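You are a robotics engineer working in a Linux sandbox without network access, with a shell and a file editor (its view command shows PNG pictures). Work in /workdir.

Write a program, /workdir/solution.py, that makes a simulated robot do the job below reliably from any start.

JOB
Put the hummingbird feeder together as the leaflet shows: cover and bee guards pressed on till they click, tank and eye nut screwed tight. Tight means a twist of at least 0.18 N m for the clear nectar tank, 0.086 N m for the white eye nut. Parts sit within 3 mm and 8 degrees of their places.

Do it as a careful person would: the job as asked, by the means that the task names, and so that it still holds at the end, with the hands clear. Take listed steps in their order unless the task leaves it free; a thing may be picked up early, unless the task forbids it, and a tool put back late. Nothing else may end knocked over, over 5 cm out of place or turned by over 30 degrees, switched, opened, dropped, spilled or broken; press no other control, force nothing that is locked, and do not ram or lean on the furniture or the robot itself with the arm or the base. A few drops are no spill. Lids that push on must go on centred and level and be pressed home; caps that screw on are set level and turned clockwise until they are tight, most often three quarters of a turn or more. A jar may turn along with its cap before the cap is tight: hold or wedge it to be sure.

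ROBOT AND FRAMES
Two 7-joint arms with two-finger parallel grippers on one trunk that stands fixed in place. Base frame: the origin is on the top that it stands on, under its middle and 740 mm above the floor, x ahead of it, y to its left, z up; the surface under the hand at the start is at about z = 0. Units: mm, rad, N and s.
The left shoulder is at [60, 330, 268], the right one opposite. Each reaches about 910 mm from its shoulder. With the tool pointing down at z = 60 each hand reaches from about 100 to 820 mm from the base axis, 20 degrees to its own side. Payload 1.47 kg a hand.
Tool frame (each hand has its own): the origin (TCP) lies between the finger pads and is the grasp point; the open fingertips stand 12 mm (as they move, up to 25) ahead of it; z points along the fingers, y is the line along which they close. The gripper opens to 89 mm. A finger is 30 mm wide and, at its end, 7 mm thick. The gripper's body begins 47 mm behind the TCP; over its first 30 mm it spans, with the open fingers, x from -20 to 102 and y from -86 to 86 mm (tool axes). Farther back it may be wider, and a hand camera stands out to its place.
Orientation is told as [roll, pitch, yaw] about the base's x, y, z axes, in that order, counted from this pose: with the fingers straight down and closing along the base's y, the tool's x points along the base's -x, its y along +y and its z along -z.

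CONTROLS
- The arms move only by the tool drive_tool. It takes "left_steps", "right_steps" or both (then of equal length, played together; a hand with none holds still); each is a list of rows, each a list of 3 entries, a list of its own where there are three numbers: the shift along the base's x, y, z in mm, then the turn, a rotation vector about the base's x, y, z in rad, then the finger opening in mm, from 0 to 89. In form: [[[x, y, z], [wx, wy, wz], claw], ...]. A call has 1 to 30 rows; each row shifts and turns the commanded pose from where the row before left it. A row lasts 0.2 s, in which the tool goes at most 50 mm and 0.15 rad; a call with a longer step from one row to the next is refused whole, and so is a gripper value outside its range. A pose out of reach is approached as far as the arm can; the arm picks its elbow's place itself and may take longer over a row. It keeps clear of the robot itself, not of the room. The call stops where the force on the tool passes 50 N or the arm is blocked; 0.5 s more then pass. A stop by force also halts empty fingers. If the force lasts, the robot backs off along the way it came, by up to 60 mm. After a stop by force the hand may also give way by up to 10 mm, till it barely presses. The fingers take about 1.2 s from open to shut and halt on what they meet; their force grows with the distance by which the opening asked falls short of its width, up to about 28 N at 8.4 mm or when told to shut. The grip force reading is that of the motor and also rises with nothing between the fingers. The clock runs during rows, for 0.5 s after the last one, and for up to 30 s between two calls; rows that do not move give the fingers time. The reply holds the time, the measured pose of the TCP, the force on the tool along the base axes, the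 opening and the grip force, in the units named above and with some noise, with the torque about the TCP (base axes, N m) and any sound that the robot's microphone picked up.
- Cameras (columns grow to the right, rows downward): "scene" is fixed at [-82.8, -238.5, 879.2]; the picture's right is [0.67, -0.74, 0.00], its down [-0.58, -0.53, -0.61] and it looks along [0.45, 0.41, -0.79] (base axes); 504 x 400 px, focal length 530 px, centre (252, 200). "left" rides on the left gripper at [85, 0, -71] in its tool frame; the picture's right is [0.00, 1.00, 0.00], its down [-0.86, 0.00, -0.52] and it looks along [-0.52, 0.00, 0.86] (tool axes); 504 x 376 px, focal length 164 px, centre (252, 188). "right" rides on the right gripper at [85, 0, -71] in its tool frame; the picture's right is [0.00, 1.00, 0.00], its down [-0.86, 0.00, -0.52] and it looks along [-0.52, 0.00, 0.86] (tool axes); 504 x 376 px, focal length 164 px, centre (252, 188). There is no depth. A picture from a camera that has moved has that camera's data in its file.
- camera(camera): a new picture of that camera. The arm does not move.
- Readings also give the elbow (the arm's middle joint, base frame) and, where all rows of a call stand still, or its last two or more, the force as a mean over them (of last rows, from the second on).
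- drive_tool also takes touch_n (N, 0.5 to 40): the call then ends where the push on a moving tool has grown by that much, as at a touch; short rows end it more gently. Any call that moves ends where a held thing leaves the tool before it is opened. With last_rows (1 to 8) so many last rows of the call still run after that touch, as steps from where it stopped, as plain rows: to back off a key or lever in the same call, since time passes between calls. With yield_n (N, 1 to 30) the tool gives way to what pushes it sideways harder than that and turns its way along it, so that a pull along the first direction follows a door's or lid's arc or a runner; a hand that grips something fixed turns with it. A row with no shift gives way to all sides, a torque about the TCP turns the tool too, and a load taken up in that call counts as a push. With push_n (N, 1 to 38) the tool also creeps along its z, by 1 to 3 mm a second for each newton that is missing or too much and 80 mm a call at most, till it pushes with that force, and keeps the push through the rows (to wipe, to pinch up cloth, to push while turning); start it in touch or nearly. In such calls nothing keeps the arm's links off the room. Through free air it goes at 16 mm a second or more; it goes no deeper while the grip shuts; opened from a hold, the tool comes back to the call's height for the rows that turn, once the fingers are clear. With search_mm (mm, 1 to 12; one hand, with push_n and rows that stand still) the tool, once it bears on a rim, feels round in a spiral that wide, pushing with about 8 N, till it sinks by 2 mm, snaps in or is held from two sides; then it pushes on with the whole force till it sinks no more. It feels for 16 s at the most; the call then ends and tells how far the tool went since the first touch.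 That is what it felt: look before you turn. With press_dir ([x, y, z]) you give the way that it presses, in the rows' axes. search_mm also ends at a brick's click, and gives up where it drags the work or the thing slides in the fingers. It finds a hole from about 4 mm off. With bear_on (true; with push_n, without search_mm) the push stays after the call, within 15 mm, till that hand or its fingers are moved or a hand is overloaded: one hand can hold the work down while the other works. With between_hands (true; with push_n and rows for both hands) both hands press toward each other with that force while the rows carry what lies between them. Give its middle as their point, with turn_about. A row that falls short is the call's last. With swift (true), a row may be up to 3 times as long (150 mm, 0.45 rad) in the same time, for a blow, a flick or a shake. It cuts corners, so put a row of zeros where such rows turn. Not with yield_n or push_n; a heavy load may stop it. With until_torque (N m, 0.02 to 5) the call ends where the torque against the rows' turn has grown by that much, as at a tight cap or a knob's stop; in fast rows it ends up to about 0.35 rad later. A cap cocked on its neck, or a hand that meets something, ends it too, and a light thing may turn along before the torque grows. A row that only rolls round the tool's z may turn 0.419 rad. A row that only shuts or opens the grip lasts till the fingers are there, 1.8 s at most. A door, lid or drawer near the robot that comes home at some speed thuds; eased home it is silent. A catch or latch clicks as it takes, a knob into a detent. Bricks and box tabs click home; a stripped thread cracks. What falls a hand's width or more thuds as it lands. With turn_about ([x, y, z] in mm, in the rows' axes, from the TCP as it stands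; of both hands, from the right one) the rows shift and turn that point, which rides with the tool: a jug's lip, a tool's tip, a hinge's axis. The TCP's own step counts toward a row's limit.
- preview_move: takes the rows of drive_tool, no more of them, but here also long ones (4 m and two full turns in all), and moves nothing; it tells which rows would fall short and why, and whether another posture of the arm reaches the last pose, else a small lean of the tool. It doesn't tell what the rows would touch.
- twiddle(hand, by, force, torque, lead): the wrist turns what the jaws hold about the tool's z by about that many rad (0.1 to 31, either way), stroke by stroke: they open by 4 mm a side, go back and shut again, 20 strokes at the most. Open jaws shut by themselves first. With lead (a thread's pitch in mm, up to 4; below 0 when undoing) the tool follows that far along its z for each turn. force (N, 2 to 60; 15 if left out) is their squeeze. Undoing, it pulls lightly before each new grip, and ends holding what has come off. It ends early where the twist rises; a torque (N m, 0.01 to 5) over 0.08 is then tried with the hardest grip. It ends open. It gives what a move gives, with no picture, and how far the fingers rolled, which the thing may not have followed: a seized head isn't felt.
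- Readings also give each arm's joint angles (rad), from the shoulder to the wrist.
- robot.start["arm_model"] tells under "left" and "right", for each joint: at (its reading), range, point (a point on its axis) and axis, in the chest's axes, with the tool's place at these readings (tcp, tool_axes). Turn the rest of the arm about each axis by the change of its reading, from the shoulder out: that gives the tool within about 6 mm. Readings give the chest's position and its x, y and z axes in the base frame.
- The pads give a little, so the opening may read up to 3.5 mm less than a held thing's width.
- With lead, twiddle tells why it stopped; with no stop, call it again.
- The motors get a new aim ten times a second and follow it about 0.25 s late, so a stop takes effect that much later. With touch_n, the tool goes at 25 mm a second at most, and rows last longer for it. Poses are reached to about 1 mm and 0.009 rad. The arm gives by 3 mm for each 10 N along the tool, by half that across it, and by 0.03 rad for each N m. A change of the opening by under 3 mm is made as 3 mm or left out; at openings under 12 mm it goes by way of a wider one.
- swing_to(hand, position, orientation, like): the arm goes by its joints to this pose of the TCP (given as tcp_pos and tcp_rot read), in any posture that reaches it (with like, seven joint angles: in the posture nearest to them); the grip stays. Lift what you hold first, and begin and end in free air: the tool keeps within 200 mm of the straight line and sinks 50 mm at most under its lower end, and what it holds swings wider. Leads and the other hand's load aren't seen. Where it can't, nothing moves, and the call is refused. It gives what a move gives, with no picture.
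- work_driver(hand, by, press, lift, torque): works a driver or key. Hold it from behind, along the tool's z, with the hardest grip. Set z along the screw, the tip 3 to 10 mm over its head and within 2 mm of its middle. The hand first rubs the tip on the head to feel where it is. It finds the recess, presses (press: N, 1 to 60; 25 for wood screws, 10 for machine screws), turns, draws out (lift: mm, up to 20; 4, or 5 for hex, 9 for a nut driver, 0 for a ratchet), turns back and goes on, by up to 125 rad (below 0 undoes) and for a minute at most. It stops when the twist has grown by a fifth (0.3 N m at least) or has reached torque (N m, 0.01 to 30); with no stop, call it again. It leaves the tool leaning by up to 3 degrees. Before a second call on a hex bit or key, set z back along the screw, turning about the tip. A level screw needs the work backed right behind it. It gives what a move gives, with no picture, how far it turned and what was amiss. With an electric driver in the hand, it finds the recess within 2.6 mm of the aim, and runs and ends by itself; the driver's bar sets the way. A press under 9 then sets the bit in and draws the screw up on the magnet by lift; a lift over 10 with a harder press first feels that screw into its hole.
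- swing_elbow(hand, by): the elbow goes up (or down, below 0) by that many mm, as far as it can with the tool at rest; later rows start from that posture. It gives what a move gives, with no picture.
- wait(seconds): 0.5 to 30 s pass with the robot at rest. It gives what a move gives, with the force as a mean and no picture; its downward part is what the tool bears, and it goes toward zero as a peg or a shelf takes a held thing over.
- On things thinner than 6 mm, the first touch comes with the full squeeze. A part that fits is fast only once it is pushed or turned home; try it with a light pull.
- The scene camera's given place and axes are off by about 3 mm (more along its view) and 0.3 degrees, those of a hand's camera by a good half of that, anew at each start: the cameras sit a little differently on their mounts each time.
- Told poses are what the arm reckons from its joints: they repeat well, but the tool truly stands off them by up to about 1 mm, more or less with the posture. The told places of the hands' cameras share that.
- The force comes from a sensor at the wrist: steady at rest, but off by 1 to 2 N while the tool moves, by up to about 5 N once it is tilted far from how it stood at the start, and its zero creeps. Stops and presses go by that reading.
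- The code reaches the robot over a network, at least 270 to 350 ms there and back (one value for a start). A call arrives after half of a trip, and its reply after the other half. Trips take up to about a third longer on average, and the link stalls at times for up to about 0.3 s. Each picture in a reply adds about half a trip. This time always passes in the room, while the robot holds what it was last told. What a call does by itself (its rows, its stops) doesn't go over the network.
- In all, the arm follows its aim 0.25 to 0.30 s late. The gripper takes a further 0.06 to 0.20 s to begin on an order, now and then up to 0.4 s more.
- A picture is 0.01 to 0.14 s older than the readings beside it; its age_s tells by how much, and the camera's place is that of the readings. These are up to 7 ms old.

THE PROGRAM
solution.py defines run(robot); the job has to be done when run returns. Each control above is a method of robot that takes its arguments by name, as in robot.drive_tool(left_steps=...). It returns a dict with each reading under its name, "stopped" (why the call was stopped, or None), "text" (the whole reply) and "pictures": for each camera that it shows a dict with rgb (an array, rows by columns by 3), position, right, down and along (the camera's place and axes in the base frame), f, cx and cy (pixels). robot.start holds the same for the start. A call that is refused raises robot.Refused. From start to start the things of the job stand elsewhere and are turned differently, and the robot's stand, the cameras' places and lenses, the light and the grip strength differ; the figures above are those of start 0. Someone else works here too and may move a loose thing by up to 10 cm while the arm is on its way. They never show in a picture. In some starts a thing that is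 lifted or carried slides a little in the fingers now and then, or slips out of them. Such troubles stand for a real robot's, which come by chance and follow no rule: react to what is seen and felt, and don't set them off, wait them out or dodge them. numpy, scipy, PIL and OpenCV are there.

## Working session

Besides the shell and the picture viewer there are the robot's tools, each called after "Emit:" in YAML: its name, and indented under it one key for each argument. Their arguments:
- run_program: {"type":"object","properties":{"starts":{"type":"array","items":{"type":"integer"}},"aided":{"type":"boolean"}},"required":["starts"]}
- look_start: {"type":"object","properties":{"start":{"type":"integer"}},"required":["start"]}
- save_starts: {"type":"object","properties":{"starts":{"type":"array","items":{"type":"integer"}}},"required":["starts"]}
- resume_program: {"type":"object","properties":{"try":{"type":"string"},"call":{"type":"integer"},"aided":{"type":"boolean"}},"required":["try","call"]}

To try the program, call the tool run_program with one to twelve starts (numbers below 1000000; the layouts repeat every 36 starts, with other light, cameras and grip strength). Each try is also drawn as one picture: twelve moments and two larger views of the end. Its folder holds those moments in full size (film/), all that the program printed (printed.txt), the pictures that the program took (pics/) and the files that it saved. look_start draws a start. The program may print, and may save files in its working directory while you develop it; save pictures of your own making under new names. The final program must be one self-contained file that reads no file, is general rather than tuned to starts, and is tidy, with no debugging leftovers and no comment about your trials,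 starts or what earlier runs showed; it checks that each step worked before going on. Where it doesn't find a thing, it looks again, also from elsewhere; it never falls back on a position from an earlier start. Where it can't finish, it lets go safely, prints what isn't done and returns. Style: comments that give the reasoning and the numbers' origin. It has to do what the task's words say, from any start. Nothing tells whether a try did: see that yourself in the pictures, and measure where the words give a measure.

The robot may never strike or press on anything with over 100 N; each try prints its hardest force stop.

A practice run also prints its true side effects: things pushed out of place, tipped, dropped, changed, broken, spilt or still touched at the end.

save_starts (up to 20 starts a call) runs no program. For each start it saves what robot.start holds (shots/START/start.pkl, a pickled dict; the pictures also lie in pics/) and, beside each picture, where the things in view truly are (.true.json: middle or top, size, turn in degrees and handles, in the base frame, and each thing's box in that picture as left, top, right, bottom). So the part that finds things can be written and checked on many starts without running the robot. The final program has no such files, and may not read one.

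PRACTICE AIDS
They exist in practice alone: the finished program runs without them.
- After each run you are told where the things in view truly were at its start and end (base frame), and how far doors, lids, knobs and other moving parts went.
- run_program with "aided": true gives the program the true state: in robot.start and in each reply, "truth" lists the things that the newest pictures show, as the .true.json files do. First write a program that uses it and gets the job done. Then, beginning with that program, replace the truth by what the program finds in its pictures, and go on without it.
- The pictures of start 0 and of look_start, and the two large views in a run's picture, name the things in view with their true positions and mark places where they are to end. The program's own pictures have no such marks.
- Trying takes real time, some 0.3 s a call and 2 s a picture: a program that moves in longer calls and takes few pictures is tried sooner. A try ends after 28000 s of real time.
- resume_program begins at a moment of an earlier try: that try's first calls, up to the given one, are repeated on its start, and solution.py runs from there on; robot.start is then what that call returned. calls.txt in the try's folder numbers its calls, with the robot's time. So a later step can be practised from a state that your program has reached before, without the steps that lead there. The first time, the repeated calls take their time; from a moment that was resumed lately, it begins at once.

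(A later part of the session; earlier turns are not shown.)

```bash
cd /workdir; wc -l src/*; cat mk.sh; cat src/10_geom.py src/20_parts.py src/30_robot.py
```

```text
   194 src/10_geom.py
   193 src/20_parts.py
   217 src/30_robot.py
   366 src/40_vision.py
   258 src/45_scene.py
   102 src/50_rig.py
   424 src/60_plan.py
   158 src/70_move.py
   193 src/75_look.py
   568 src/80_job.py
  2673 total
#!/bin/sh
# ./mk.sh [runs/NNN_startS/state_CALL.pkl]
cd /workdir && (cat src/*.py dev/log.py; if [ -n "$1" ]; then echo "RESUME='/workdir/$1'"; else echo "RESUME=None"; fi; cat dev/r1.py) > solution.py && python3 -m py_compile solution.py
import copy
import itertools
import math
import re

import cv2
import numpy as np
from scipy.spatial import ConvexHull
from scipy.spatial.transform import Rotation

# ======================================================================================
# Geometry. A pose is a 4 x 4 matrix; lengths are in mm and angles in rad.
# ======================================================================================

PI = math.pi
DEG = PI / 180
EX, EY, EZ = np.eye(3)
DOWN = np.diag([-1.0, 1.0, -1.0])       # the tool's axes at roll = pitch = yaw = 0


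def norm(v):
    return float(np.linalg.norm(v))


def unit(v):
    v = np.asarray(v, float)
    return v / max(norm(v), 1e-12)


def rot(w):
    """The matrix of the rotation vector w (Rodrigues' formula)."""
    x, y, z = (float(c) for c in w)
    a = math.sqrt(x * x + y * y + z * z)
    if a < 1e-12:
        return np.eye(3)
    k = np.array([[0, -z, y], [z, 0, -x], [-y, x, 0]]) / a
    return np.eye(3) + math.sin(a) * k + (1 - math.cos(a)) * k @ k


def rotvec(R):
    return Rotation.from_matrix(R[:3, :3]).as_rotvec()


def pose(p=(0, 0, 0), R=None):
    T = np.eye(4)
    T[:3, 3] = p
    if R is not None:
        T[:3, :3] = R
    return T


def spin(axis, angle):
    return pose(R=rot(np.asarray(axis, float) * angle))


def inv(T):
    return pose(-T[:3, :3].T @ T[:3, 3], T[:3, :3].T)


def apply(T, points):
    return np.asarray(points, float) @ T[:3, :3].T + T[:3, 3]


def shifted(T, by):
    return pose(T[:3, 3] + by, T[:3, :3])


def turned(T, w, about):
    """T turned by the rotation vector w about a point."""
    R = rot(w)
    return pose(about + R @ (T[:3, 3] - about), R @ T[:3, :3])


def angle_between(a, b):
    return math.acos(max(-1.0, min(1.0, float(np.dot(unit(a), unit(b))))))


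def align(a, b):
    """The shortest rotation vector that takes direction a to direction b."""
    axis = np.cross(a, b)
    if norm(axis) < 1e-9:
        axis = np.cross(a, EY if abs(unit(a)[1]) < 0.9 else EX)
    return unit(axis) * angle_between(a, b)


def wrap(a):
    return (a + PI) % (2 * PI) - PI


def heading(v):
    return math.atan2(v[1], v[0])


def level(a):
    """The level unit vector with heading a."""
    return np.array([math.cos(a), math.sin(a), 0.0])


def upright(X, z):
    """Pose X set level at height z."""
    return pose((X[0, 3], X[1, 3], z), rot(EZ * heading(X[:3, 0])))


def down(yaw):
    return rot(EZ * yaw) @ DOWN


# Every solid is a closed loft: an array (rings, corners, 3), each ring joined to the next.

def lathe(profile, corners):
    """The solid swept about z by a counter-clockwise outline of (radius, z) points."""
    a = np.arange(corners) * 2 * PI / corners
    grow = 1 + (PI / corners) ** 2 / 3      # makes the polygon's mean radius the true one
    return np.array([np.c_[max(r, 0.01) * grow * np.cos(a), max(r, 0.01) * grow * np.sin(a),
                           np.full(corners, z)] for r, z in profile])


def prism(outline, z0, z1):
    """The solid over a convex counter-clockwise outline of (x, y) points."""
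    outline = np.asarray(outline, float)
    core = outline.mean(0) + 1e-3 * (outline - outline.mean(0))
    return np.array([np.c_[ring, np.full(len(ring), z)]
                     for ring, z in ((core, z0), (outline, z0), (outline, z1), (core, z1))])


def rectangle(x0, x1, y0, y1):
    return np.array([(x1, y0), (x1, y1), (x0, y1), (x0, y0)], float)


def box(x0, x1, y0, y1, z0, z1):
    return prism(rectangle(x0, x1, y0, y1), z0, z1)


def square_lathe(profile):
    """As lathe, with a square section; the profile holds (half width, z)."""
    return np.array([np.c_[rectangle(-1, 1, -1, 1) * max(r, 0.01), np.full(4, z)]
                     for r, z in profile])


class Mesh:
    """The four-cornered faces of some solids, and the edges between them."""

    def __init__(self, solids):
        quads, ends, sides = [], [], []
        for s in solids:
            ahead, beside = np.roll(s, -1, 0), np.roll(s, -1, 1)
            index = sum(map(len, quads)) + np.arange(s[..., 0].size).reshape(s.shape[:2])
            quads.append(np.stack([s, beside, np.roll(ahead, -1, 1), ahead], 2).reshape(-1, 4, 3))
            # Each edge runs counter-clockwise round the first of its two faces.
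            ends += [np.stack(e, 2).reshape(-1, 2, 3) for e in ((s, beside), (ahead, s))]
            sides += [np.stack([index, np.roll(index, 1, k)], 2).reshape(-1, 2) for k in (0, 1)]
        self.quads, ends, sides = (np.concatenate(x) for x in (quads, ends, sides))
        q = self.quads
        cross = np.cross(q[:, 2] - q[:, 0], q[:, 3] - q[:, 1])
        self.areas = np.linalg.norm(cross, axis=1) / 2
        self.normals = cross / np.maximum(2 * self.areas, 1e-12)[:, None]
        # The hair-thin rings that close a solid at its axis are no edges.
        width = np.linalg.norm(q[:, 1] - q[:, 0], axis=1) + np.linalg.norm(q[:, 2] - q[:, 3], axis=1)
        self.real = width > 0.3
        keep = self.real[sides].all(1)
        self.ends, self.sides = ends[keep], sides[keep]
        self.sharp = (self.normals[self.sides[:, 0]] * self.normals[self.sides[:, 1]]).sum(1) < 0.5
        self.corners = np.unique(q.reshape(-1, 3).round(2), axis=0)

    def cloud(self, spacing):
        """Points all over the surface, about that far apart."""
        out = []
        for q in self.quads[self.real]:
            nu = 1 + math.ceil(max(norm(q[1] - q[0]), norm(q[2] - q[3])) / spacing)
            nv = 1 + math.ceil(max(norm(q[3] - q[0]), norm(q[2] - q[1])) / spacing)
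            u, v = np.linspace(0, 1, nu)[:, None, None], np.linspace(0, 1, nv)[None, :, None]
            out.append(((q[0] * (1 - u) + q[1] * u) * (1 - v)
                        + (q[3] * (1 - u) + q[2] * u) * v).reshape(-1, 3))
        out = np.concatenate(out)
        return out[np.unique(np.round(out / spacing), axis=0, return_index=True)[1]]

    def depth(self, eye, rays):
        """For each ray from the eye, the multiple of it that meets the mesh first (inf: none)."""
        q = self.quads - eye
        reach = (self.normals * q[:, 0]).sum(1)
        front = (reach < 0) & self.real
        q, reach = q[front], reach[front]
        if not len(q) or not len(rays):
            return np.full(len(rays), np.inf)
        walls = np.cross(q, np.roll(q, -1, 1)).astype(np.float32)
        r32 = rays.astype(np.float32)
        inside = r32 @ walls[:, 0].T <= 0
        for k in (1, 2, 3):
            inside &= r32 @ walls[:, k].T <= 0
        i, j = np.nonzero(inside)
        t = reach[j] / np.minimum((rays[i] * self.normals[front][j]).sum(1), -1e-9)
        out = np.full(len(rays), np.inf)
        np.minimum.at(out, i, t)
        return out


# ======================================================================================
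# The parts. Their dimensions come from fitting these shapes to close-up pictures.
# A part's z axis points up as it sits in the finished feeder.
# ======================================================================================

class Kind:
    """One kind of thing: its shape, how it can lie and where it can be gripped.

    fold: the order of its symmetry about z (0: round). lies: for each way it can lie, the
    direction in it that then points down; the first is the one it is best fitted from. grips:
    (middle, closing axis, width, how far the face reaches beyond its middle, cost), without their
    symmetric twins. creases: whether its inner edges are crisp enough to be measured. glare: the
    width of a shiny floor in it, which mirrors the room instead of showing its colour.
    """

    def __init__(self, name, colour, solids, fold, weight_at, lies, grips=(), count=1,
                 creases=True, glare=0.0):
        self.name, self.colour, self.fold, self.count = name, colour, fold, count
        self.solids, self.mesh, self.creases, self.glare = solids, Mesh(solids), creases, glare
        self.weight_at = np.array(weight_at, float)
        corners = self.mesh.corners
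        self.hull = corners[ConvexHull(corners).vertices]
        self.middle = (corners.min(0) + corners.max(0)) / 2
        if fold != 1:
            self.middle[:2] = 0
        self.radius = float(np.linalg.norm(corners - self.middle, axis=1).max())
        self.cell = self.radius / (12 if self.radius < 40 else 22)      # of its outline templates
        self.fine = self.mesh.cloud(0.7 * self.cell)
        self.cloud = self.mesh.cloud(max(2.0, self.radius / 22))        # for collision checks
        self.lies = [unit(d) for d in lies]
        self.grips, self.falls = grips, {}
        self.box = np.c_[corners.min(0), corners.max(0)].reshape(1, 6)

    def settle(self, d):
        """Set down with direction d lowest, it topples till its weight can sink no further."""
        d, step = unit(d), 0.04
        arms = self.hull - self.weight_at
        ring = np.arange(36) * PI / 18
        while step > 1e-3:
            u = unit(np.cross(d, EY if abs(d[1]) < 0.9 else EX))
            near = d * math.cos(step) + math.sin(step) * (np.outer(np.cos(ring), u)
                                                          + np.outer(np.sin(ring), np.cross(d, u)))
            heights = (arms @ near.T).max(0)
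            if heights.min() < (arms @ d).max() - 1e-3:
                d = near[heights.argmin()]
            else:
                step /= 2
        return d

    def falls_to(self, d):
        """The index of the way of lying that it topples into from there (None: another)."""
        key = tuple(np.round(d, 2))
        if key not in self.falls:
            lie, off = self.lie_of(self.lying(self.settle(d), 0, (0, 0)))
            self.falls[key] = lie if off < 10 * DEG else None
        return self.falls[key]

    def lying(self, d, yaw, xy):
        """Its pose on the table with direction d pointing down and its middle over xy."""
        R = rot(EZ * yaw) @ rot(align(d, -EZ))
        return pose(np.r_[np.asarray(xy)[:2] - (R @ self.middle)[:2], (self.hull @ d).max()], R)

    def spins(self, steps):
        """The turns about its own z that leave it looking the same."""
        n = self.fold or steps
        return [spin(EZ, 2 * PI * k / n) for k in range(n)]

    def turn_between(self, X, Y):
        """The angle by which two of its poses differ to the eye."""
        if self.fold == 0:
            return angle_between(X[:3, 2], Y[:3, 2])
        return min(norm(rotvec(inv(X) @ Y @ S)) for S in self.spins(1))

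    def lie_of(self, X):
        """The index of the way of lying nearest to pose X, and the angle to it."""
        d = -X[2, :3]
        if self.fold == 0:
            errors = [abs(angle_between(d, EZ) - angle_between(e, EZ)) for e in self.lies]
        else:
            errors = [min(angle_between(d, S[:3, :3] @ e) for S in self.spins(1))
                      for e in self.lies]
        return int(np.argmin(errors)), min(errors)


def fourfold(*solids):
    return [apply(spin(EZ, k * PI / 2), s) for k in range(4) for s in solids]


def holed(outer, inner, z0, z1):
    return np.array([np.c_[ring, np.full(len(ring), z)]
                     for ring, z in ((inner, z0), (outer, z0), (outer, z1), (inner, z1))])


def petal():
    a = np.arange(12) * PI / 6
    return prism(np.c_[11.8 + 5.4 * np.cos(a), 6.1 * np.sin(a)], 7.8, 10.4)


def holder_block():
    ring = np.array([level(PI / 4 + k * PI / 8)[:2] for k in range(16)])
    return holed(34 * ring / np.abs(ring).max(1)[:, None], 17 * ring, 0, 22)


DECK, COLLAR_TOP, TUBE_TOP = 12.0, 30.0, 31.0       # heights on the cover
TUBE_AT, SOCKET_AT = 46.0, 75.0                     # radii on the cover
COVER_SEAT = 16.0                                   # the cover's height once it has clicked
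TANK_TOP, STEM_TOP = 122.0, 170.0                   # heights on the tank, from its mouth
UPRIGHT, UPTURNED, ON_SIDE = (0, 0, -1), (0, 0, 1), (1, 0, 0)

BASIN = Kind("basin", "red",
             [lathe([(0, 0), (59, 0), (61.4, 24), (59.2, 24), (56.8, 2.5), (0, 2.5)], 48)],
             0, (0, 0, 7), [UPRIGHT], [((0, 60, 20), EY, 4.0, 0, 0)])
COVER = Kind("cover", "red",
             [lathe([(0, 0), (65.6, 0), (65.6, DECK), (21, DECK), (21, COLLAR_TOP),
                     (17.1, COLLAR_TOP), (17.1, DECK), (0, DECK)], 48)]
             + fourfold(holed(rectangle(62, 83, -8, 8),
                              rectangle(SOCKET_AT - 3.6, SOCKET_AT + 3.6, -3.6, 3.6), 0, DECK + 0.1),
                        lathe([(0, 9), (4.2, 9), (4.2, 28.5), (1.7, TUBE_TOP), (0, TUBE_TOP)], 12)
                        + TUBE_AT * EX),
             4, (0, 0, 11), [UPRIGHT], [((0, 0, 24), level(k * PI / 8), 42.0, 0, 0) for k in range(4)])
# The cover clicked onto the basin, in the cover's frame.
BOWL = Kind("covered basin", "red", COVER.solids + [BASIN.solids[0] - COVER_SEAT * EZ],
            4, (0, 0, 0), [UPRIGHT], COVER.grips)
PERCH = Kind("perch", "green",
             [box(-6.3, 6.3, -6.3, 6.3, 0, 13.6),
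              square_lathe([(0, -11.6), (2.4, -11.6), (3.2, -10.8), (3.2, 1), (0, 1)]),
              box(5, 33, -2.45, 2.45, 0.3, 4.2),
              apply(pose((33, 0, 2.4), rot(EX * PI / 2)),
                    lathe([(0, -20), (2.6, -20), (2.6, 20), (0, 20)], 12))],
             1, (8.4, 0, 4),
             [(0.355, 0, -0.935), (0.3, 0, 0.954), (-0.35, 0.937, 0), (-0.35, -0.937, 0),
              (-0.32, 0.885, -0.34), (-0.32, -0.885, -0.34)],
             [((0, 0, 7.5), EY, 13.0, 3, 0), ((0, 0, 10), EX, 13.0, 2, 0.6),
              ((33, 14, 2.4), EX, 5.2, 0, 1.0), ((33, -14, 2.4), EX, 5.2, 0, 1.0)],
             count=4, creases=False)
# Five petals: one pad bears on a petal's tip, the other on the two petals opposite.
FLOWER = Kind("flower", "white",
              [lathe([(4.7, 0), (8.1, 0), (8.1, 11.2), (4.7, 11.2)], 20)]
              + [apply(spin(EZ, k * 2 * PI / 5), petal()) for k in range(5)],
              5, (0, 0, 7.0), [UPRIGHT, UPTURNED],
              [((1, 0, 9), EX, 32.4, 0, 0), ((0, 0, 2), EX, 16.2, 1, 0.5)], count=4)
GUARD = Kind("bee guard", "yellow",
             [lathe([(0, 0), (7.9, 0), (7.9, 10.7), (6.3, 10.8), (5.3, 13.5), (1.5, 15.6),
                     (0, 15.6)], 20)],
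             0, (0, 0, 6), [UPRIGHT, ON_SIDE], [((0, 0, 7), EY, 16.0, 1, 0)], count=4, creases=False)
TANK = Kind("tank", "white",
            [lathe([(0, 0), (15.8, 0), (15.8, 21.6), (26.8, 35.5), (26.8, 110), (25.2, 116),
                    (20.8, 120.4), (14.8, TANK_TOP), (4, TANK_TOP), (4, STEM_TOP - 1.5),
                    (2.5, STEM_TOP), (0, STEM_TOP)], 32)],
            0, (0, 0, 70), [UPRIGHT, ON_SIDE],
            [((0, 0, z), EY, 54.0, 0, abs(z - 70) / 100) for z in (70, 90, 108)], creases=False)
HAT = Kind("rain hat", "red",
           [lathe([(4.1, 14), (12, 14), (59, 0), (61.8, 0), (61.8, 2), (12, 17.1), (12, 30),
                   (4.1, 30)], 48)],
           0, (0, 0, 10), [UPRIGHT], [((0, 0, 27), EY, 24.0, 0, 0)])
MOAT = Kind("ant moat", "green",
            [lathe([(4.25, 0), (20, 0), (23, 20), (21.2, 20), (18.5, 2.5), (8, 2.5), (8, 22),
                    (4.25, 22)], 32)],
            0, (0, 0, 8), [UPRIGHT, UPTURNED, (0.99, 0, -0.15)], [((0, 0, 18), EY, 46.0, 0, 0)],
            glare=14.0)
NUT = Kind("eye nut", "white",
           [lathe([(3.9, 0), (11.1, 0), (11.1, 14.3), (8.7, 16.3), (0, 16.3), (0, 10), (3.9, 10)], 24),
            apply(pose((0, 0, 28), rot(EX * PI / 2)),
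                  lathe([(6.9, -4.1), (14.7, -4.1), (14.7, 4.1), (6.9, 4.1)], 24))],
           2, (0, 0, 17), [UPRIGHT, (0, 0.974, 0.225), (0.992, 0, -0.128)],
           [((0, 0, 36), EY, 8.2, 0, 0), ((0, 0, 28), EX, 29.4, 0.5, 0.3), ((0, 0, 7), EX, 22.2, 2, 0)])
PARTS = [BASIN, COVER, PERCH, FLOWER, GUARD, TANK, HAT, MOAT, NUT]

# The wooden holders and the leaflet are only in the way.
BLOCK = Kind("wooden block", "wood", [holder_block()], 4, (0, 0, 10), [UPRIGHT])
BAR = Kind("wooden bar", "wood", [box(-135, 135, -20, 20, 0, 18)], 2, (0, 0, 9), [UPRIGHT])
KINDS = PARTS + [BLOCK, BAR]
# An A3 sheet leaning back by 30 degrees; x points from its foot to its back.
LEAFLET_FACE = pose((0, 0, 4), rot(EY * 30 * DEG))
LEAFLET = Kind("leaflet", "paper", [apply(LEAFLET_FACE, box(0, 3, -210, 210, 0, 298))],
               1, (75, 0, 130), [], creases=False)


class Thing:
    """One thing on the table. seat: its pose on the cover, once it has been fitted."""

    def __init__(self, kind, X):
        self.kind, self.X, self.seat = kind, X, None
        self.rating, self.range = 0.0, np.inf

    @property
    def middle(self):
        return apply(self.X, self.kind.middle)

    def distance(self, point):
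        return float(np.linalg.norm(self.kind.cloud - apply(inv(self.X), point), axis=1).min())


# ======================================================================================
# The shapes of the hand and the arm
# ======================================================================================

HANDS = ("left", "right")


def other(hand):
    return HANDS[1 - HANDS.index(hand)]


def tip_z(opening):
    """How far the fingertips stand ahead of the TCP: each swings on a 55 mm parallel link."""
    return 12 + math.sqrt(55 ** 2 - (35.5 - (89 - opening) / 2) ** 2) - 42


# Boxes (x0, x1, y0, y1, z0, z1) measured with the other hand's camera. In the tool frame: the
# palm, the body, the wrist, the cable box, the camera and its stalk.
HAND_BOXES = np.array([(-27, 31, -51, 51, -80, -47), (-37, 37, -51, 51, -150, -80),
                       (-42, 42, -42, 42, -290, -150), (-60, -30, -18, 18, -122, -78),
                       (72, 108, -15, 15, -98, -62), (30, 80, -8, 8, -128, -82)], float)
# From a pad's face and tip: the tip, the pad and the two parts of the linkage.
FINGER_BOXES = np.array([(-15, 15, 0, 7, -10, 0), (-15, 15, 0, 13, -44, -10),
                         (-15, 15, 0, 28, -56, -40), (-9, 9, 0, 51, -100, -52)], float)


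def finger_boxes(opening, shut_to=None):
    """The boxes of both fingers; with shut_to, all that they sweep while they shut that far."""
    inner = opening if shut_to is None else shut_to
    tips = [tip_z(o) for o in np.linspace(inner, opening, 4)]
    one = FINGER_BOXES + (0, 0, inner / 2, opening / 2, min(tips), max(tips))
    return np.r_[one, one[:, [0, 1, 3, 2, 4, 5]] * (1, 1, -1, -1, 1, 1)]


def hand_boxes(opening, shut_to=None):
    return np.r_[finger_boxes(opening, shut_to), HAND_BOXES]


def box_corners(boxes):
    return np.concatenate([boxes[:, c] for c in itertools.product((0, 1), (2, 3), (4, 5))])


def box_distances(boxes, points):
    """The distance of each point (columns) from each box (rows); below 0 inside it."""
    p, b = points.T.astype(np.float32), boxes.astype(np.float32)[..., None]
    x, y, z = (np.maximum(b[:, 2 * k] - p[k], p[k] - b[:, 2 * k + 1]) for k in range(3))
    inside = np.minimum(np.maximum(np.maximum(x, y), z), 0)
    return np.sqrt(np.maximum(x, 0) ** 2 + np.maximum(y, 0) ** 2 + np.maximum(z, 0) ** 2) + inside


def segment_distances(a, b, points):
    t = np.clip((points - a) @ (b - a) / max(float((b - a) @ (b - a)), 1e-9), 0, 1)
    return np.linalg.norm(points - a - t[:, None] * (b - a), axis=1)


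def about_y(a):
    c, s, o = np.cos(a), np.sin(a), np.zeros_like(a)
    return np.stack([c, o, s, o, o + 1, o, -s, o, c], -1).reshape(np.shape(a) + (3, 3))


def about_z(a):
    c, s, o = np.cos(a), np.sin(a), np.zeros_like(a)
    return np.stack([c, -s, o, s, c, o, o, o, o + 1], -1).reshape(np.shape(a) + (3, 3))


def mirrored(*balls):
    return np.array([(x, side * y, z, r) for x, y, z, r in balls for side in (1, -1)[:1 + (y > 0)]], float)


def placed(T, balls):
    return np.c_[apply(T, balls[:, :3]), balls[:, 3]]


# The links as balls (x, y, z, radius) in their own frames: foot, shoulder, upper arm, forearm,
# wrist, hand and open fingers. They are fitted to where preview_move says that the robot would meet itself,
# which they foretell within 8 mm.
LINKS = [mirrored((0, 0, 0, 72), (13, 0, 68, 65), (7, 0, 140, 59), (-70, 0, 35, 40)),
         mirrored((0, 0, -74, 64), (21, 0, 0, 47), (-7, 83, 3, 53)),
         mirrored((-30, 52, 86, 68), (-11, 0, 161, 72), (20, 0, 230, 58), (52, 30, 293, 60)),
         mirrored((-60, 0, 50, 58), (-77, 0, 110, 50), (-77, 0, 170, 45), (-78, 15, 215, 38),
                  (-83, 38, 258, 38), (-78, 25, 300, 36), (-78, 40, 341, 39)),
         mirrored((15, 19, 5, 52), (-40, 40, 0, 40)),
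         mirrored((0, 0, -116, 51), (92, 0, -83, 21), (-27, 0, -90, 36), (0, 0, -172, 45),
                  (0, 0, -228, 38)),
         mirrored((0, 44, -3, 23), (0, 72, -64, 16))]
LINK_OF = np.repeat(np.arange(len(LINKS)), [len(balls) for balls in LINKS])
# Which of them can meet: the foot, the shoulder and the upper arm, any link past their next.
CAN_MEET = (LINK_OF <= 2) & (LINK_OF[:, None] >= LINK_OF + 2) & (LINK_OF[:, None] <= 5)
# The robot keeps its fingers out of a drum round each arm's foot; they may reach in under it.
FOOT = Kind("arm's foot", None, [lathe([(0, 0), (66, 0), (66, 33), (83, 33), (83, 105), (0, 105)], 48)],
            0, (0, 0, 0), [])
# The stand of the overhead camera between the arms.
MAST = np.r_[[(3, 0, 27, 44), (-18, 0, 45, 41), (-7, 0, 87, 30)],
             np.linspace((-13, 0, 125, 21), (-84, 0, 450, 24), 12),
             np.linspace((-88, 0, 480, 31), (-110, 0, 750, 35), 7)]
CAMERA = np.array([85.0, 0, -71])       # in the tool's frame


def ball_gaps(a, b):
    return np.linalg.norm(a[:, None, :3] - b[:, :3], axis=2) - a[:, None, 3] - b[:, 3]


class Arm:
    """The kinematics of one arm. With all joints at 0 it points straight up; joints 1, 3, 5
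    and 7 then turn about z and the others about y. The links are those of arm_model."""

    UPPER = np.array([52.5, 0, 293.0])      # shoulder to elbow
    FORE = np.array([-77.5, 0, 342.5])      # elbow to wrist
    HAND = np.array([-76.0, 0, 246.8])      # wrist to TCP

    def __init__(self, start, hand):
        model = start["arm_model"][hand]
        self.shoulder = np.array(start["chest position"]) + model["point"][0]
        self.limits = np.array(model["range"])
        mirror = np.sign(model["axis"][0][2])       # the left arm's joints count the other way
        self.signs = np.array([mirror, 1, mirror, 1, mirror, 1, mirror])
        self.side = np.sign(self.shoulder[1])

    def frames(self, q):
        """The poses of the LINKS at the joint readings q."""
        q = np.asarray(q, float) * self.signs
        R1 = about_z(q[0])
        R3 = R1 @ about_y(q[1]) @ about_z(q[2])
        R4 = R3 @ about_y(q[3])
        R6 = R4 @ about_z(q[4]) @ about_y(q[5])
        elbow = self.shoulder + R3 @ self.UPPER
        wrist = elbow + R4 @ self.FORE
        tool = pose(wrist + R6 @ self.HAND, R6 @ about_z(q[6] + PI))
        return [pose(self.shoulder * (1, 1, 0)), pose(self.shoulder, R1), pose(self.shoulder, R3),
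                pose(elbow, R4), pose(wrist, R6), tool, tool]

    def balls(self, q):
        return np.concatenate([placed(T, balls) for T, balls in zip(self.frames(q), LINKS)])

    def postures(self, T):
        """All postures that reach T, the last joint taken in steps of 3 degrees.

        That joint fixes the wrist's place, its distance fixes the elbow's bend, and the forearm
        must be square to the sixth axis. Gives joint readings, elbows and wrists."""
        q7 = np.tile(np.arange(-PI, PI, 3 * DEG), 2)
        branch = np.repeat([1.0, -1.0], len(q7) // 2)
        R6 = T[:3, :3] @ about_z(-q7 - PI)
        wrist = T[:3, 3] - R6 @ self.HAND
        d = wrist - self.shoulder
        span = np.linalg.norm(d, axis=1)
        d /= span[:, None]
        a, b = norm(self.UPPER), norm(self.FORE)
        bend = (span ** 2 - a * a - b * b) / (2 * a * b)
        q4 = (math.atan2(*self.UPPER[::2]) - math.atan2(*self.FORE[::2])
              + np.arccos(np.clip(bend, -1, 1)))
        in_plane = self.UPPER + about_y(q4) @ self.FORE
        lean = np.arctan2(in_plane[:, 0], in_plane[:, 2])
        y6 = R6[:, :, 1]
        along = (d * y6).sum(1)
        e1 = y6 - along[:, None] * d
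        size = np.maximum(np.linalg.norm(e1, axis=1), 1e-9)
        e1 /= size[:, None]
        k = -along / size / np.tan(q4 - lean)
        ok = (np.abs(bend) < 1) & (np.abs(k) < 1)
        u = k[:, None] * e1 + (branch * np.sqrt(np.maximum(1 - k * k, 0)))[:, None] * np.cross(d, e1)
        y3, z3 = np.cross(d, u), np.cos(lean)[:, None] * d - np.sin(lean)[:, None] * u
        y3, z3, R6, q4, q7, wrist = (x[ok] for x in (y3, z3, R6, q4, q7, wrist))
        R3 = np.stack([np.cross(y3, z3), y3, z3], 2)
        rest = np.swapaxes(R3 @ about_y(q4), 1, 2) @ R6
        q = np.stack([np.arctan2(z3[:, 1], z3[:, 0]), np.arccos(np.clip(z3[:, 2], -1, 1)),
                      np.arctan2(R3[:, 2, 1], -R3[:, 2, 0]), q4,
                      np.arctan2(-rest[:, 0, 1], rest[:, 1, 1]),
                      np.arctan2(-rest[:, 2, 0], rest[:, 2, 2]), q7], 1)
        twin = q * (1, -1, 1, 1, 1, 1, 1) + (PI, 0, PI, 0, 0, 0, 0)      # the shoulder's other way
        q = np.r_[q, twin]
        q[:, [0, 2]] = wrap(q[:, [0, 2]])
        q *= self.signs
        ok = ((q > self.limits[:, 0] + 0.01) & (q < self.limits[:, 1] - 0.01))[:, :6].all(1)
        elbow = self.shoulder + R3 @ self.UPPER
        return q[ok], np.r_[elbow, elbow][ok], np.r_[wrist, wrist][ok]

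    def swivel(self, elbow, wrist):
        """How far the elbow is swung out of the upright plane through shoulder and wrist."""
        d, v = wrist - self.shoulder, elbow - self.shoulder
        side = np.cross(d, EZ)
        up = np.cross(side, d) / np.linalg.norm(d, axis=-1, keepdims=True)
        return np.abs(np.arctan2((v * side).sum(-1), (v * up).sum(-1)))

    def is_up(self, q, within):
        """Whether it is in one of the postures that posture() gives, but for so much swivel."""
        elbow, wrist = (T[:3, 3] for T in self.frames(q)[3:5])
        return self.swivel(elbow, wrist) < within and max(abs(q[2]), abs(q[4])) < 1.9

    def posture(self, T):
        """The elbow-up posture that reaches T with room left in all joints, or None.

        The arm moves its joints as little as it can, so it stays in this family of postures,
        in which its links are well above the hand."""
        q, elbow, wrist = self.postures(T)
        swivel = self.swivel(elbow, wrist)
        ok = ((swivel < 15 * DEG) & (np.abs(q[:, 2]) < PI / 2) & (q[:, 3] > 0.75) & (q[:, 3] < 3.06)
              & (np.abs(q[:, 4]) < 1.5))
        if not ok.any():
            return None
        q = q[ok][np.hypot(swivel[ok], 0.25 * q[ok, 4]).argmin()]
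        return q if abs(q[6]) < 2.9 else None

    def polar(self, T, q=None):
        """T as seen from the shoulder: azimuth, radius, height, roll (0: the camera outward) and
        lean (2). The roll is wound as the last joint is in posture q."""
        p = T[:3, 3] - self.shoulder
        R = rot(-EZ * heading(p)) @ T[:3, :3]
        lean = align(-EZ, R[:, 2])
        wound = 0.0 if q is None else -self.signs[6] * q[6]
        roll = wound + wrap(heading(rot(-lean) @ R[:, 0]) - wound)
        return np.array([heading(p), norm(p[:2]), T[2, 3], roll, lean[0], lean[1]])

    def pose_at(self, azimuth, radius, z, roll=0.0, lean_x=0.0, lean_y=0.0):
        return pose(self.shoulder * (1, 1, 0) + radius * level(azimuth) + z * EZ,
                    rot(EZ * azimuth) @ rot((lean_x, lean_y, 0)) @ down(roll + PI))
```

```bash
cd /workdir; cat src/60_plan.py
```

```text
# ======================================================================================
# Planning: what is in the way, how to get past it and how to take hold of a part
# ======================================================================================

FAR = 40.0          # gaps wider than this are not worked out
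ROOMY = np.array([14.0, 20.0])      # the gaps that the hand and the arm keep on their way
RAILING = 240.0     # the railing and its posts stand about 260 mm behind the leaflet's foot
# The leaflet stands like a tent; this is its front and back.
TENT = Kind("leaflet", "paper", LEAFLET.solids + [box(150, 215, -210, 210, 0, 262)], 1, (0, 0, 0), [])


class Room:
    """All that one arm, its hand and its load have to keep clear of. fixed: the rest of the robot."""

    def __init__(self, arm, fixed, things, leaflet):
        self.arm, self.fixed, self.leaflet = arm, fixed, leaflet
        self.things = list(things) + [Thing(FOOT, pose(arm.shoulder * (1, side, 0))) for side in (1, -1)]
        if leaflet is not None:
            self.things.append(Thing(TENT, leaflet))
        self.middles = np.array([t.middle for t in self.things]).reshape(-1, 3)
        self.radii = np.array([t.kind.radius for t in self.things])

    def behind(self, points):
        """How far the points are from the railing."""
        return np.inf if self.leaflet is None else RAILING - apply(inv(self.leaflet), points)[..., 0]

    def gap(self, X, boxes):
        """The distance between boxes at pose X and the things or the railing."""
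        to_local = inv(X)
        gap = min(FAR, np.min(self.behind(apply(X, box_corners(boxes)))))
        near = box_distances(boxes, apply(to_local, self.middles)) < self.radii + FAR
        for k in np.nonzero(near.any(0))[0]:
            thing = self.things[k]
            cloud = apply(to_local @ thing.X, thing.kind.cloud)
            # The leaflet is measured less well than the parts, and its points lie farther apart.
            gap = min(gap, box_distances(boxes[near[:, k]], cloud).min() - 10 * (thing.kind is TENT))
        return float(gap)

    def hand_gap(self, T, opening, shut_to=None):
        """As gap, for the hand. Its body is known less exactly than its fingers, by 4 mm."""
        boxes = hand_boxes(opening, shut_to)
        boxes[-len(HAND_BOXES):] += (-4, 4) * 3
        return self.gap(T, boxes) if lowest(T, boxes) > 0.5 else -np.inf

    def arm_gap(self, T, opening, load=None):
        """The narrowest gap that the arm leaves to the robot and the room when its tool is at T.
        The elbow may stand a little otherwise than planned, so things are given 15 mm more."""
        q = self.arm.posture(T)
        if q is None:
            return -np.inf
        balls = self.arm.balls(q)
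        links = balls[(LINK_OF >= 2) & (LINK_OF < 5)][2:]       # the first two sit on the shoulder
        gaps = [(links[:, 2] - links[:, 3]).min() - 15, (self.behind(links[:, :3]) - links[:, 3]).min(),
                ball_gaps(balls, balls)[CAN_MEET].min(),
                ball_gaps(balls[(LINK_OF >= 2) & (LINK_OF <= 5)], self.fixed).min()]
        for k in np.nonzero((ball_gaps(links, np.c_[self.middles, self.radii]) < FAR + 15).any(0))[0]:
            cloud = apply(self.things[k].X, self.things[k].kind.cloud)
            gaps.append(ball_gaps(links, np.c_[cloud, np.zeros(len(cloud))]).min() - 15)
        # The robot keeps its fingers 8 mm farther off. Low on a foot's front, FOOT is more exact.
        body = np.r_[self.fixed, balls[LINK_OF <= 2]]
        body = body[(body[:, 2] > 100) | (body[:, 0] < 20)]
        shapes = [(T, finger_boxes(opening), 8)] + ([] if load is None else [(T @ inv(load.G), load.kind.box, 0)])
        for X, boxes, more in shapes:
            gaps.append((box_distances(boxes, apply(inv(X), body[:, :3])) - body[:, 3]).min() - more)
        return float(min(gaps))

    def gaps(self, T, opening, load=None):
        """The gaps of the hand, with what it holds, and of the arm."""
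        gap = self.hand_gap(T, opening)
        if load is not None:
            X = T @ inv(load.G)
            gap = min(gap, self.gap(X, load.kind.box), apply(X, load.kind.hull)[:, 2].min() + 2)
        return np.clip((gap, self.arm_gap(T, opening, load)), -10, FAR)

    def allows(self, T, opening, load=None):
        return bool((self.gaps(T, opening, load) >= ROOMY).all())


def span(a, b):
    """About how far any point of the hand goes between two polar poses (see Arm.polar)."""
    d = b - a
    return norm(d[:3] * ((a[1] + b[1]) / 2, 1, 1)) + 120 * abs(d[0] + d[3]) + 200 * norm(d[4:])


class Router:
    """Finds free ways from the tool pose start (in posture q) to goal, as lists of polar poses.
    A straight line between those is an arc about the shoulder, so it neither crosses the arm's
    foot nor winds up the last joint."""

    def __init__(self, room, start, q, goal, opening, load):
        self.room, self.arm, self.hand = room, room.arm, (opening, load)
        self.ends = [self.arm.polar(T, q if planned is None else planned)
                     for T, planned in ((T, self.arm.posture(T)) for T in (start, goal))]
        self.at_ends = [room.gaps(T, opening, load) for T in (start, goal)]
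        self.wanted = ROOMY

    def reach(self, a, b):
        """The last free pose on the line from a to b. The way's ends may lie close to things;
        from there on the gaps have to widen by 1 mm in 20."""
        length, done, step = span(a, b), 0.0, 8.0
        while done < length:
            v = a + (b - a) * min(1.0, (done + step) / length)
            least = np.min([self.wanted] + [gaps - 2 + 0.05 * span(v, end)
                                            for gaps, end in zip(self.at_ends, self.ends)], 0)
            gaps = self.room.gaps(self.arm.pose_at(*v), *self.hand)
            if (gaps < least).any():
                return a + (b - a) * done / length
            done, step = done + step, max(gaps.min(), 8.0)
        return b

    def free(self, *way):
        return all(self.reach(a, b) is b for a, b in zip(way, way[1:]))

    def climb(self, end, z):
        """The way from one end to height z: straight up, or first back along the fingers."""
        T = self.arm.pose_at(*end)
        for by in (0, 70, 150):
            via = self.arm.polar(backed(T, by))
            via[3] = end[3] + wrap(via[3] - end[3])
            way = [end, via, np.r_[via[:2], max(z, via[2]), via[3:]]]
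            if self.free(*way):
                return way
        return None

    def plain_ways(self):
        """Straight if it is near, else up, over and down, the lowest first."""
        a, b = self.ends
        if norm((b - a)[:3] * (a[1], 1, 1)) < 130 and self.free(a, b):
            yield [a, b]
        for z in max(a[2], b[2]) + np.array([0, 30, 70, 120, 180, 260]):
            first = self.climb(a, z)
            last = first and self.climb(b, z)
            if last and self.free(first[-1], last[-1]):
                yield first + last[::-1]

    def any_way(self, random):
        """Grows a tree of free lines from each end, toward random poses, till the two meet."""
        azimuths = sorted(end[0] for end in self.ends)
        low = np.array([azimuths[0] - 0.7, 150, 50, -2.5, -0.5, -0.5])
        high = np.array([azimuths[1] + 0.7, 650, 480, 2.5, 0.5, 0.5])
        trees = [[[end]] for end in self.ends]      # each branch is the whole way from its root

        def grow(tree, aim, loose):
            branch = min(tree, key=lambda way: span(way[-1], aim))
            aim = np.where(loose, aim, branch[-1]) if not loose.all() else aim
            tip = self.reach(branch[-1], aim)
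            if tip is aim or span(branch[-1], tip) > 15:
                tree.append(branch + [tip])
                return tip
            return None

        for k in range(500):
            tip = grow(trees[k % 2], random.uniform(low, high), random.random(6) < 0.6)
            if tip is not None and grow(trees[1 - k % 2], tip, np.ones(6, bool)) is tip:
                way, short = trees[0][-1] + trees[1][-1][-2::-1], [0]
                while short[-1] < len(way) - 1:     # leave out the corners that aren't needed
                    at = short[-1]
                    short.append(next((n for n in range(len(way) - 1, at + 1, -1)
                                       if self.free(way[at], way[n])), at + 1))
                return [way[n] for n in short]
        return None

    def ways(self):
        """The ways to try, each as a list of legs and each leg as a list of tool poses."""
        def found():
            yield from itertools.islice(self.plain_ways(), 3)
            for seed, more in enumerate((0, 12, 25)):
                self.wanted = ROOMY + (0, more)
                way = self.any_way(np.random.default_rng(seed))
                if way is None:
                    return
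                yield way

        for way in found():
            legs = [np.linspace(a, b, 1 + math.ceil(span(a, b) / 45))[1:]
                    for a, b in zip(way, way[1:]) if span(a, b) > 0.01]
            yield [[self.arm.pose_at(*v) for v in leg] for leg in legs or [way[-1:]]]


def lowest(T, boxes):
    return float((box_corners(boxes) @ T[2, :3]).min() + T[2, 3])


def backed(T, by):
    """The tool's pose T drawn back along its fingers."""
    return shifted(T, -by * T[:3, 2])


def open_for(width):
    """The opening that leaves 6 mm on each side of a part."""
    return min(89.0, width + 12)


class Grasps:
    """All ways to hold one kind of part: each grip, from each side in steps of 7.5 degrees, at
    several places on the pads. G is the tool's pose in the part's frame."""

    made = {}

    @classmethod
    def of(cls, kind):
        if kind not in cls.made:
            cls.made[kind] = cls(kind)
        return cls.made[kind]

    def __init__(self, kind):
        self.kind, self.checked = kind, {}
        rows = []
        ways = itertools.product(kind.grips, (1, -1), np.arange(48) * PI / 24)
        for (middle, axis, width, reach, cost), sign, angle in ways:
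            y = sign * unit(axis)
            z = rot(y * angle) @ (-EZ if abs(y[2]) < 0.5 else EX)
            R = np.c_[np.cross(y, z), y, z]
            # The pad covers the grip by 4 mm at least; its middle, back from the tip, holds best.
            edge = 11 + reach
            for across, depth in itertools.product((0, -5, 5, -9, 9, -edge, edge),
                                                   (4 - reach, 5, 7, 10, 15)):
                G = pose(np.array(middle) - R @ (across, 0, tip_z(width) - depth), R)
                rows.append((G, width, cost + (across / 12) ** 2 + 0.12 * max(0, 10 - depth)
                             + 0.004 * depth))
        self.G, self.width, self.cost = (np.array(x) for x in zip(*rows))
        self.tips = np.array([tip_z(w) for w in self.width])

    def fits(self, k):
        if k not in self.checked:
            self.checked[k] = clasps(self.kind, self.G[k], self.width[k])
        return self.checked[k]


def clasps(kind, G, width):
    """Whether nothing but the pads' faces touches the part when the hand holds it at G."""
    gaps = box_distances(hand_boxes(open_for(width), width + 3), apply(inv(G), kind.cloud)).min(1)
    return gaps.min() > 0.6


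def lean_of(T):
    """The angle between the fingers and straight down."""
    return np.arccos(np.clip(-T[..., 2, 2], -1, 1))


LIFT = 22.0             # takes the tank out of its block
MAX_LEAN = 58 * DEG     # beyond it the wrist comes down to the table


class Seat:
    """A place in the feeder. entry: the height over it at which the part comes free.
    lean: how far the hand may lean there. screwed: the part is turned about the tool's axis."""

    def __init__(self, kind, X, entry, lean=25 * DEG, screwed=False, twins=True):
        self.X, self.entry, self.lean, self.screwed = X, entry, lean, screwed
        self.poses = [X @ S for S in (kind.spins(24) if twins else [np.eye(4)])]

    def bound(self, grasps):
        """For each grasp, the least that it can cost here."""
        lean = lean_of(grasps.G)
        usable = lean < self.lean
        if self.screwed:
            usable = (lean < DEG) & (np.linalg.norm(grasps.G[:, :2, 3], axis=1) < 0.1)
        return np.where(usable, (lean / (20 * DEG)) ** 2, np.inf)

    def options(self, G, width):
        """(Cost beyond the bound, the part's pose) for a hand that holds the part at G."""
        return [(0.0, X) for X in self.poses]


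class Spot:
    """A place on the table, where the part is to lie with direction d pointing down."""

    entry, screwed = 12.0, False

    def __init__(self, kind, d, xy):
        self.kind, self.xy = kind, xy
        self.lie = kind.lie_of(kind.lying(d, 0, xy))[0]
        self.downs = np.array([S[:3, :3] @ d for S in kind.spins(24)])

    def lean(self, G):
        """How far a hand that holds the part at G has to lean for it to lie so."""
        return math.acos(min(1.0, (self.downs @ G[:3, 2]).max()))

    def bound(self, grasps):
        lean = np.arccos(np.clip((grasps.G[:, :3, 2] @ self.downs.T).max(1), -1, 1))
        return (np.minimum(lean, MAX_LEAN) / (50 * DEG)) ** 2 + np.maximum(lean - MAX_LEAN, 0) * 2

    def options(self, G, width):
        """Where the hand can't turn a small part all the way, it lets go where the part will
        topple the rest, and a little over the table if the fingers would reach it first."""
        kind, small = self.kind, self.kind.radius < 35
        lie = self.downs[(self.downs @ G[:3, 2]).argmax()]
        lean, axis = angle_between(lie, G[:3, 2]), unit(np.cross(lie, G[:3, 2]))
        boxes, least = hand_boxes(open_for(width), width), max(0.0, lean - MAX_LEAN)
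        best = (np.inf, None, None)
        for short in np.arange(least, min(lean, 75 * DEG) + 1e-6, 6 * DEG):
            d, beyond = (rot(axis * a) @ lie for a in (short, short + 12 * DEG))
            if short > 0 and not (small and kind.falls_to(beyond) == self.lie):
                break
            drop = max(0.0, 2.0 - lowest(kind.lying(d, 0, self.xy) @ G, boxes))
            cost = 2 * (short - least) + 0.25 * drop
            if drop <= (12 if small else 0) and cost < best[0]:
                best = (cost, d, drop)
        cost, d, drop = best
        return [] if d is None else [(cost, shifted(kind.lying(d, k * PI / 12, self.xy), drop * EZ))
                                     for k in range(24)]


class Plan:
    """With which hand and grasp a part is taken (tool poses: pick, lifted) and where it is let go."""

    def __init__(self, cost, hand, G, width, poses, rest, goal):
        self.cost, self.hand, self.G, self.width = cost, hand, G, width
        (self.pick, self.lifted), self.rest, self.goal = poses, rest, goal


class Planner:
    """Searches the grasps of one part with one hand, from the most promising on.
    least: the narrowest gap that the fingers may leave to other things."""

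    def __init__(self, room, hand, kind, least=1.0):
        self.room, self.hand, self.kind, self.arm, self.least = room, hand, kind, room.arm, least
        self.reached, self.checks = {}, 0

    def arm_cost(self, poses):
        """The cost of the postures for poses, kept for others within a few mm and degrees."""
        key = np.round(np.array(poses)[:, :3, 1:] * (15, 15, 1 / 25)).astype(int).tobytes()
        if key not in self.reached:
            cost = 0.0
            for T in poses:
                q = self.arm.posture(T)
                if q is None:
                    cost = np.inf
                    break
                # Near a joint's end, stretched, or with a straight wrist, it moves less surely.
                cost = max(cost, 0.1 * (q[6] / 2.9) ** 2 + 0.8 * (q[6] / 2.9) ** 10
                           + 4 * max(0, q[3] - 2.9) + 2 * max(0, 1.1 - q[3])
                           + 2 * abs(q[4]) * max(0, 0.5 - abs(q[5])))
            self.reached[key] = cost
        return self.reached[key]

    def hand_cost(self, poses, width):
        """The cost of narrow gaps at these poses."""
        self.checks += 1
        cost = 0.0
        for T in poses:
            gap = self.room.hand_gap(T, open_for(width), width)
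            arm_gap = self.room.arm_gap(T, open_for(width)) if gap >= self.least else 0
            if arm_gap < 3:
                return np.inf
            cost = max(cost, 0.12 * (4 - gap), 0.07 * (25 - arm_gap))
        return cost

    def pick_cost(self, T, width):
        """The cost of the gaps when a part is taken at T, and the pose to which it is lifted:
        straight up, or back along the fingers where something overhangs them."""
        cost = self.hand_cost([T], width)
        for more, lifted in ((0, shifted(T, LIFT * EZ)), (0.3, backed(T, LIFT / math.cos(lean_of(T))))):
            more += self.hand_cost([lifted], width) if cost < np.inf else np.inf
            if more < np.inf:
                return max(cost, more), lifted
        return np.inf, None

    def best_rest(self, goal, G, width, below=np.inf, like=None):
        """The cheapest pose in which to leave the part at the goal: (cost, pose). It costs a
        little to differ from the pose like."""
        ranked = []
        for k, (cost, X) in enumerate(goal.options(G, width)):
            T = X @ G
            cost += self.arm_cost([T, shifted(T, (goal.entry + 45) * EZ)])
            if like is not None:
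                cost += 0.5 * norm(rotvec(inv(like) @ X)) + 0.01 * norm((X - like)[:3, 3])
            if goal.screwed:        # wound up for a long first stroke
                cost += 0.3 * abs(self.arm.polar(T)[3] - 2.2)
            elif isinstance(goal, Spot) and self.kind.fold == 1:
                # Left crosswise, it can be taken again with the hand either way round.
                cost += 0.3 * abs(math.cos(self.arm.polar(T)[3]))
            ranked.append((cost, k, X))
        best = (below, None)
        for cost, _, X in sorted(ranked):
            if cost >= best[0]:
                break
            cost += self.hand_cost([X @ G, shifted(X @ G, goal.entry * EZ)], width)
            if cost < best[0]:
                best = (cost, X)
        return best if best[1] is not None else (np.inf, None)

    def plan(self, X, goals, barred=()):
        """The cheapest plan from pose X to one of the goals (all of one type), or None.
        barred: tool poses at which the part is not to be taken again."""
        grasps, best = Grasps.of(self.kind), None
        picks = np.array([X @ S for S in self.kind.spins(24)])[:, None] @ grasps.G
        up = picks[..., 2, :]
        tips = (up[..., 3] + up[..., 2] * grasps.tips - 15 * np.abs(up[..., 0])
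                - (grasps.width / 2 + 13) * np.abs(up[..., 1]))
        lean = lean_of(picks)
        bounds = np.where((lean < MAX_LEAN) & (tips > 1.4),
                          (lean / (50 * DEG)) ** 2 + 0.15 * np.maximum(0, 2.5 - tips), np.inf)
        fixed = grasps.cost + goals[0].bound(grasps)
        total = fixed + bounds.min(0)
        for k in np.argsort(total):
            below = np.inf if best is None else best.cost - 0.03
            if total[k] >= below or self.checks > (6000 if best is None else 800):
                break
            if not grasps.fits(k):
                continue
            G, width = grasps.G[k], grasps.width[k]
            ranked = sorted((bounds[v, k] + self.arm_cost([T, backed(T, 70)]), v)
                            for v, T in enumerate(picks[:, k]) if bounds[v, k] < np.inf)
            if fixed[k] + ranked[0][0] >= below:
                continue
            cost, pick = below - fixed[k], None
            for least, v in ranked:
                T = picks[v, k]
                if least < cost and all(norm(rotvec(inv(B) @ T)) > 0.3 or norm((B - T)[:3, 3]) > 20 for B in barred):
                    more, lifted = self.pick_cost(T, width)
                    if least + more < cost:
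                        cost, pick = least + more, (T, lifted)
            if pick is None:
                continue
            for goal in goals:
                below = np.inf if best is None else best.cost
                more, rest = self.best_rest(goal, G, width, below - fixed[k] - cost)
                if rest is not None:
                    best = Plan(fixed[k] + cost + more, self.hand, G, width, pick, rest, goal)
        return best
```

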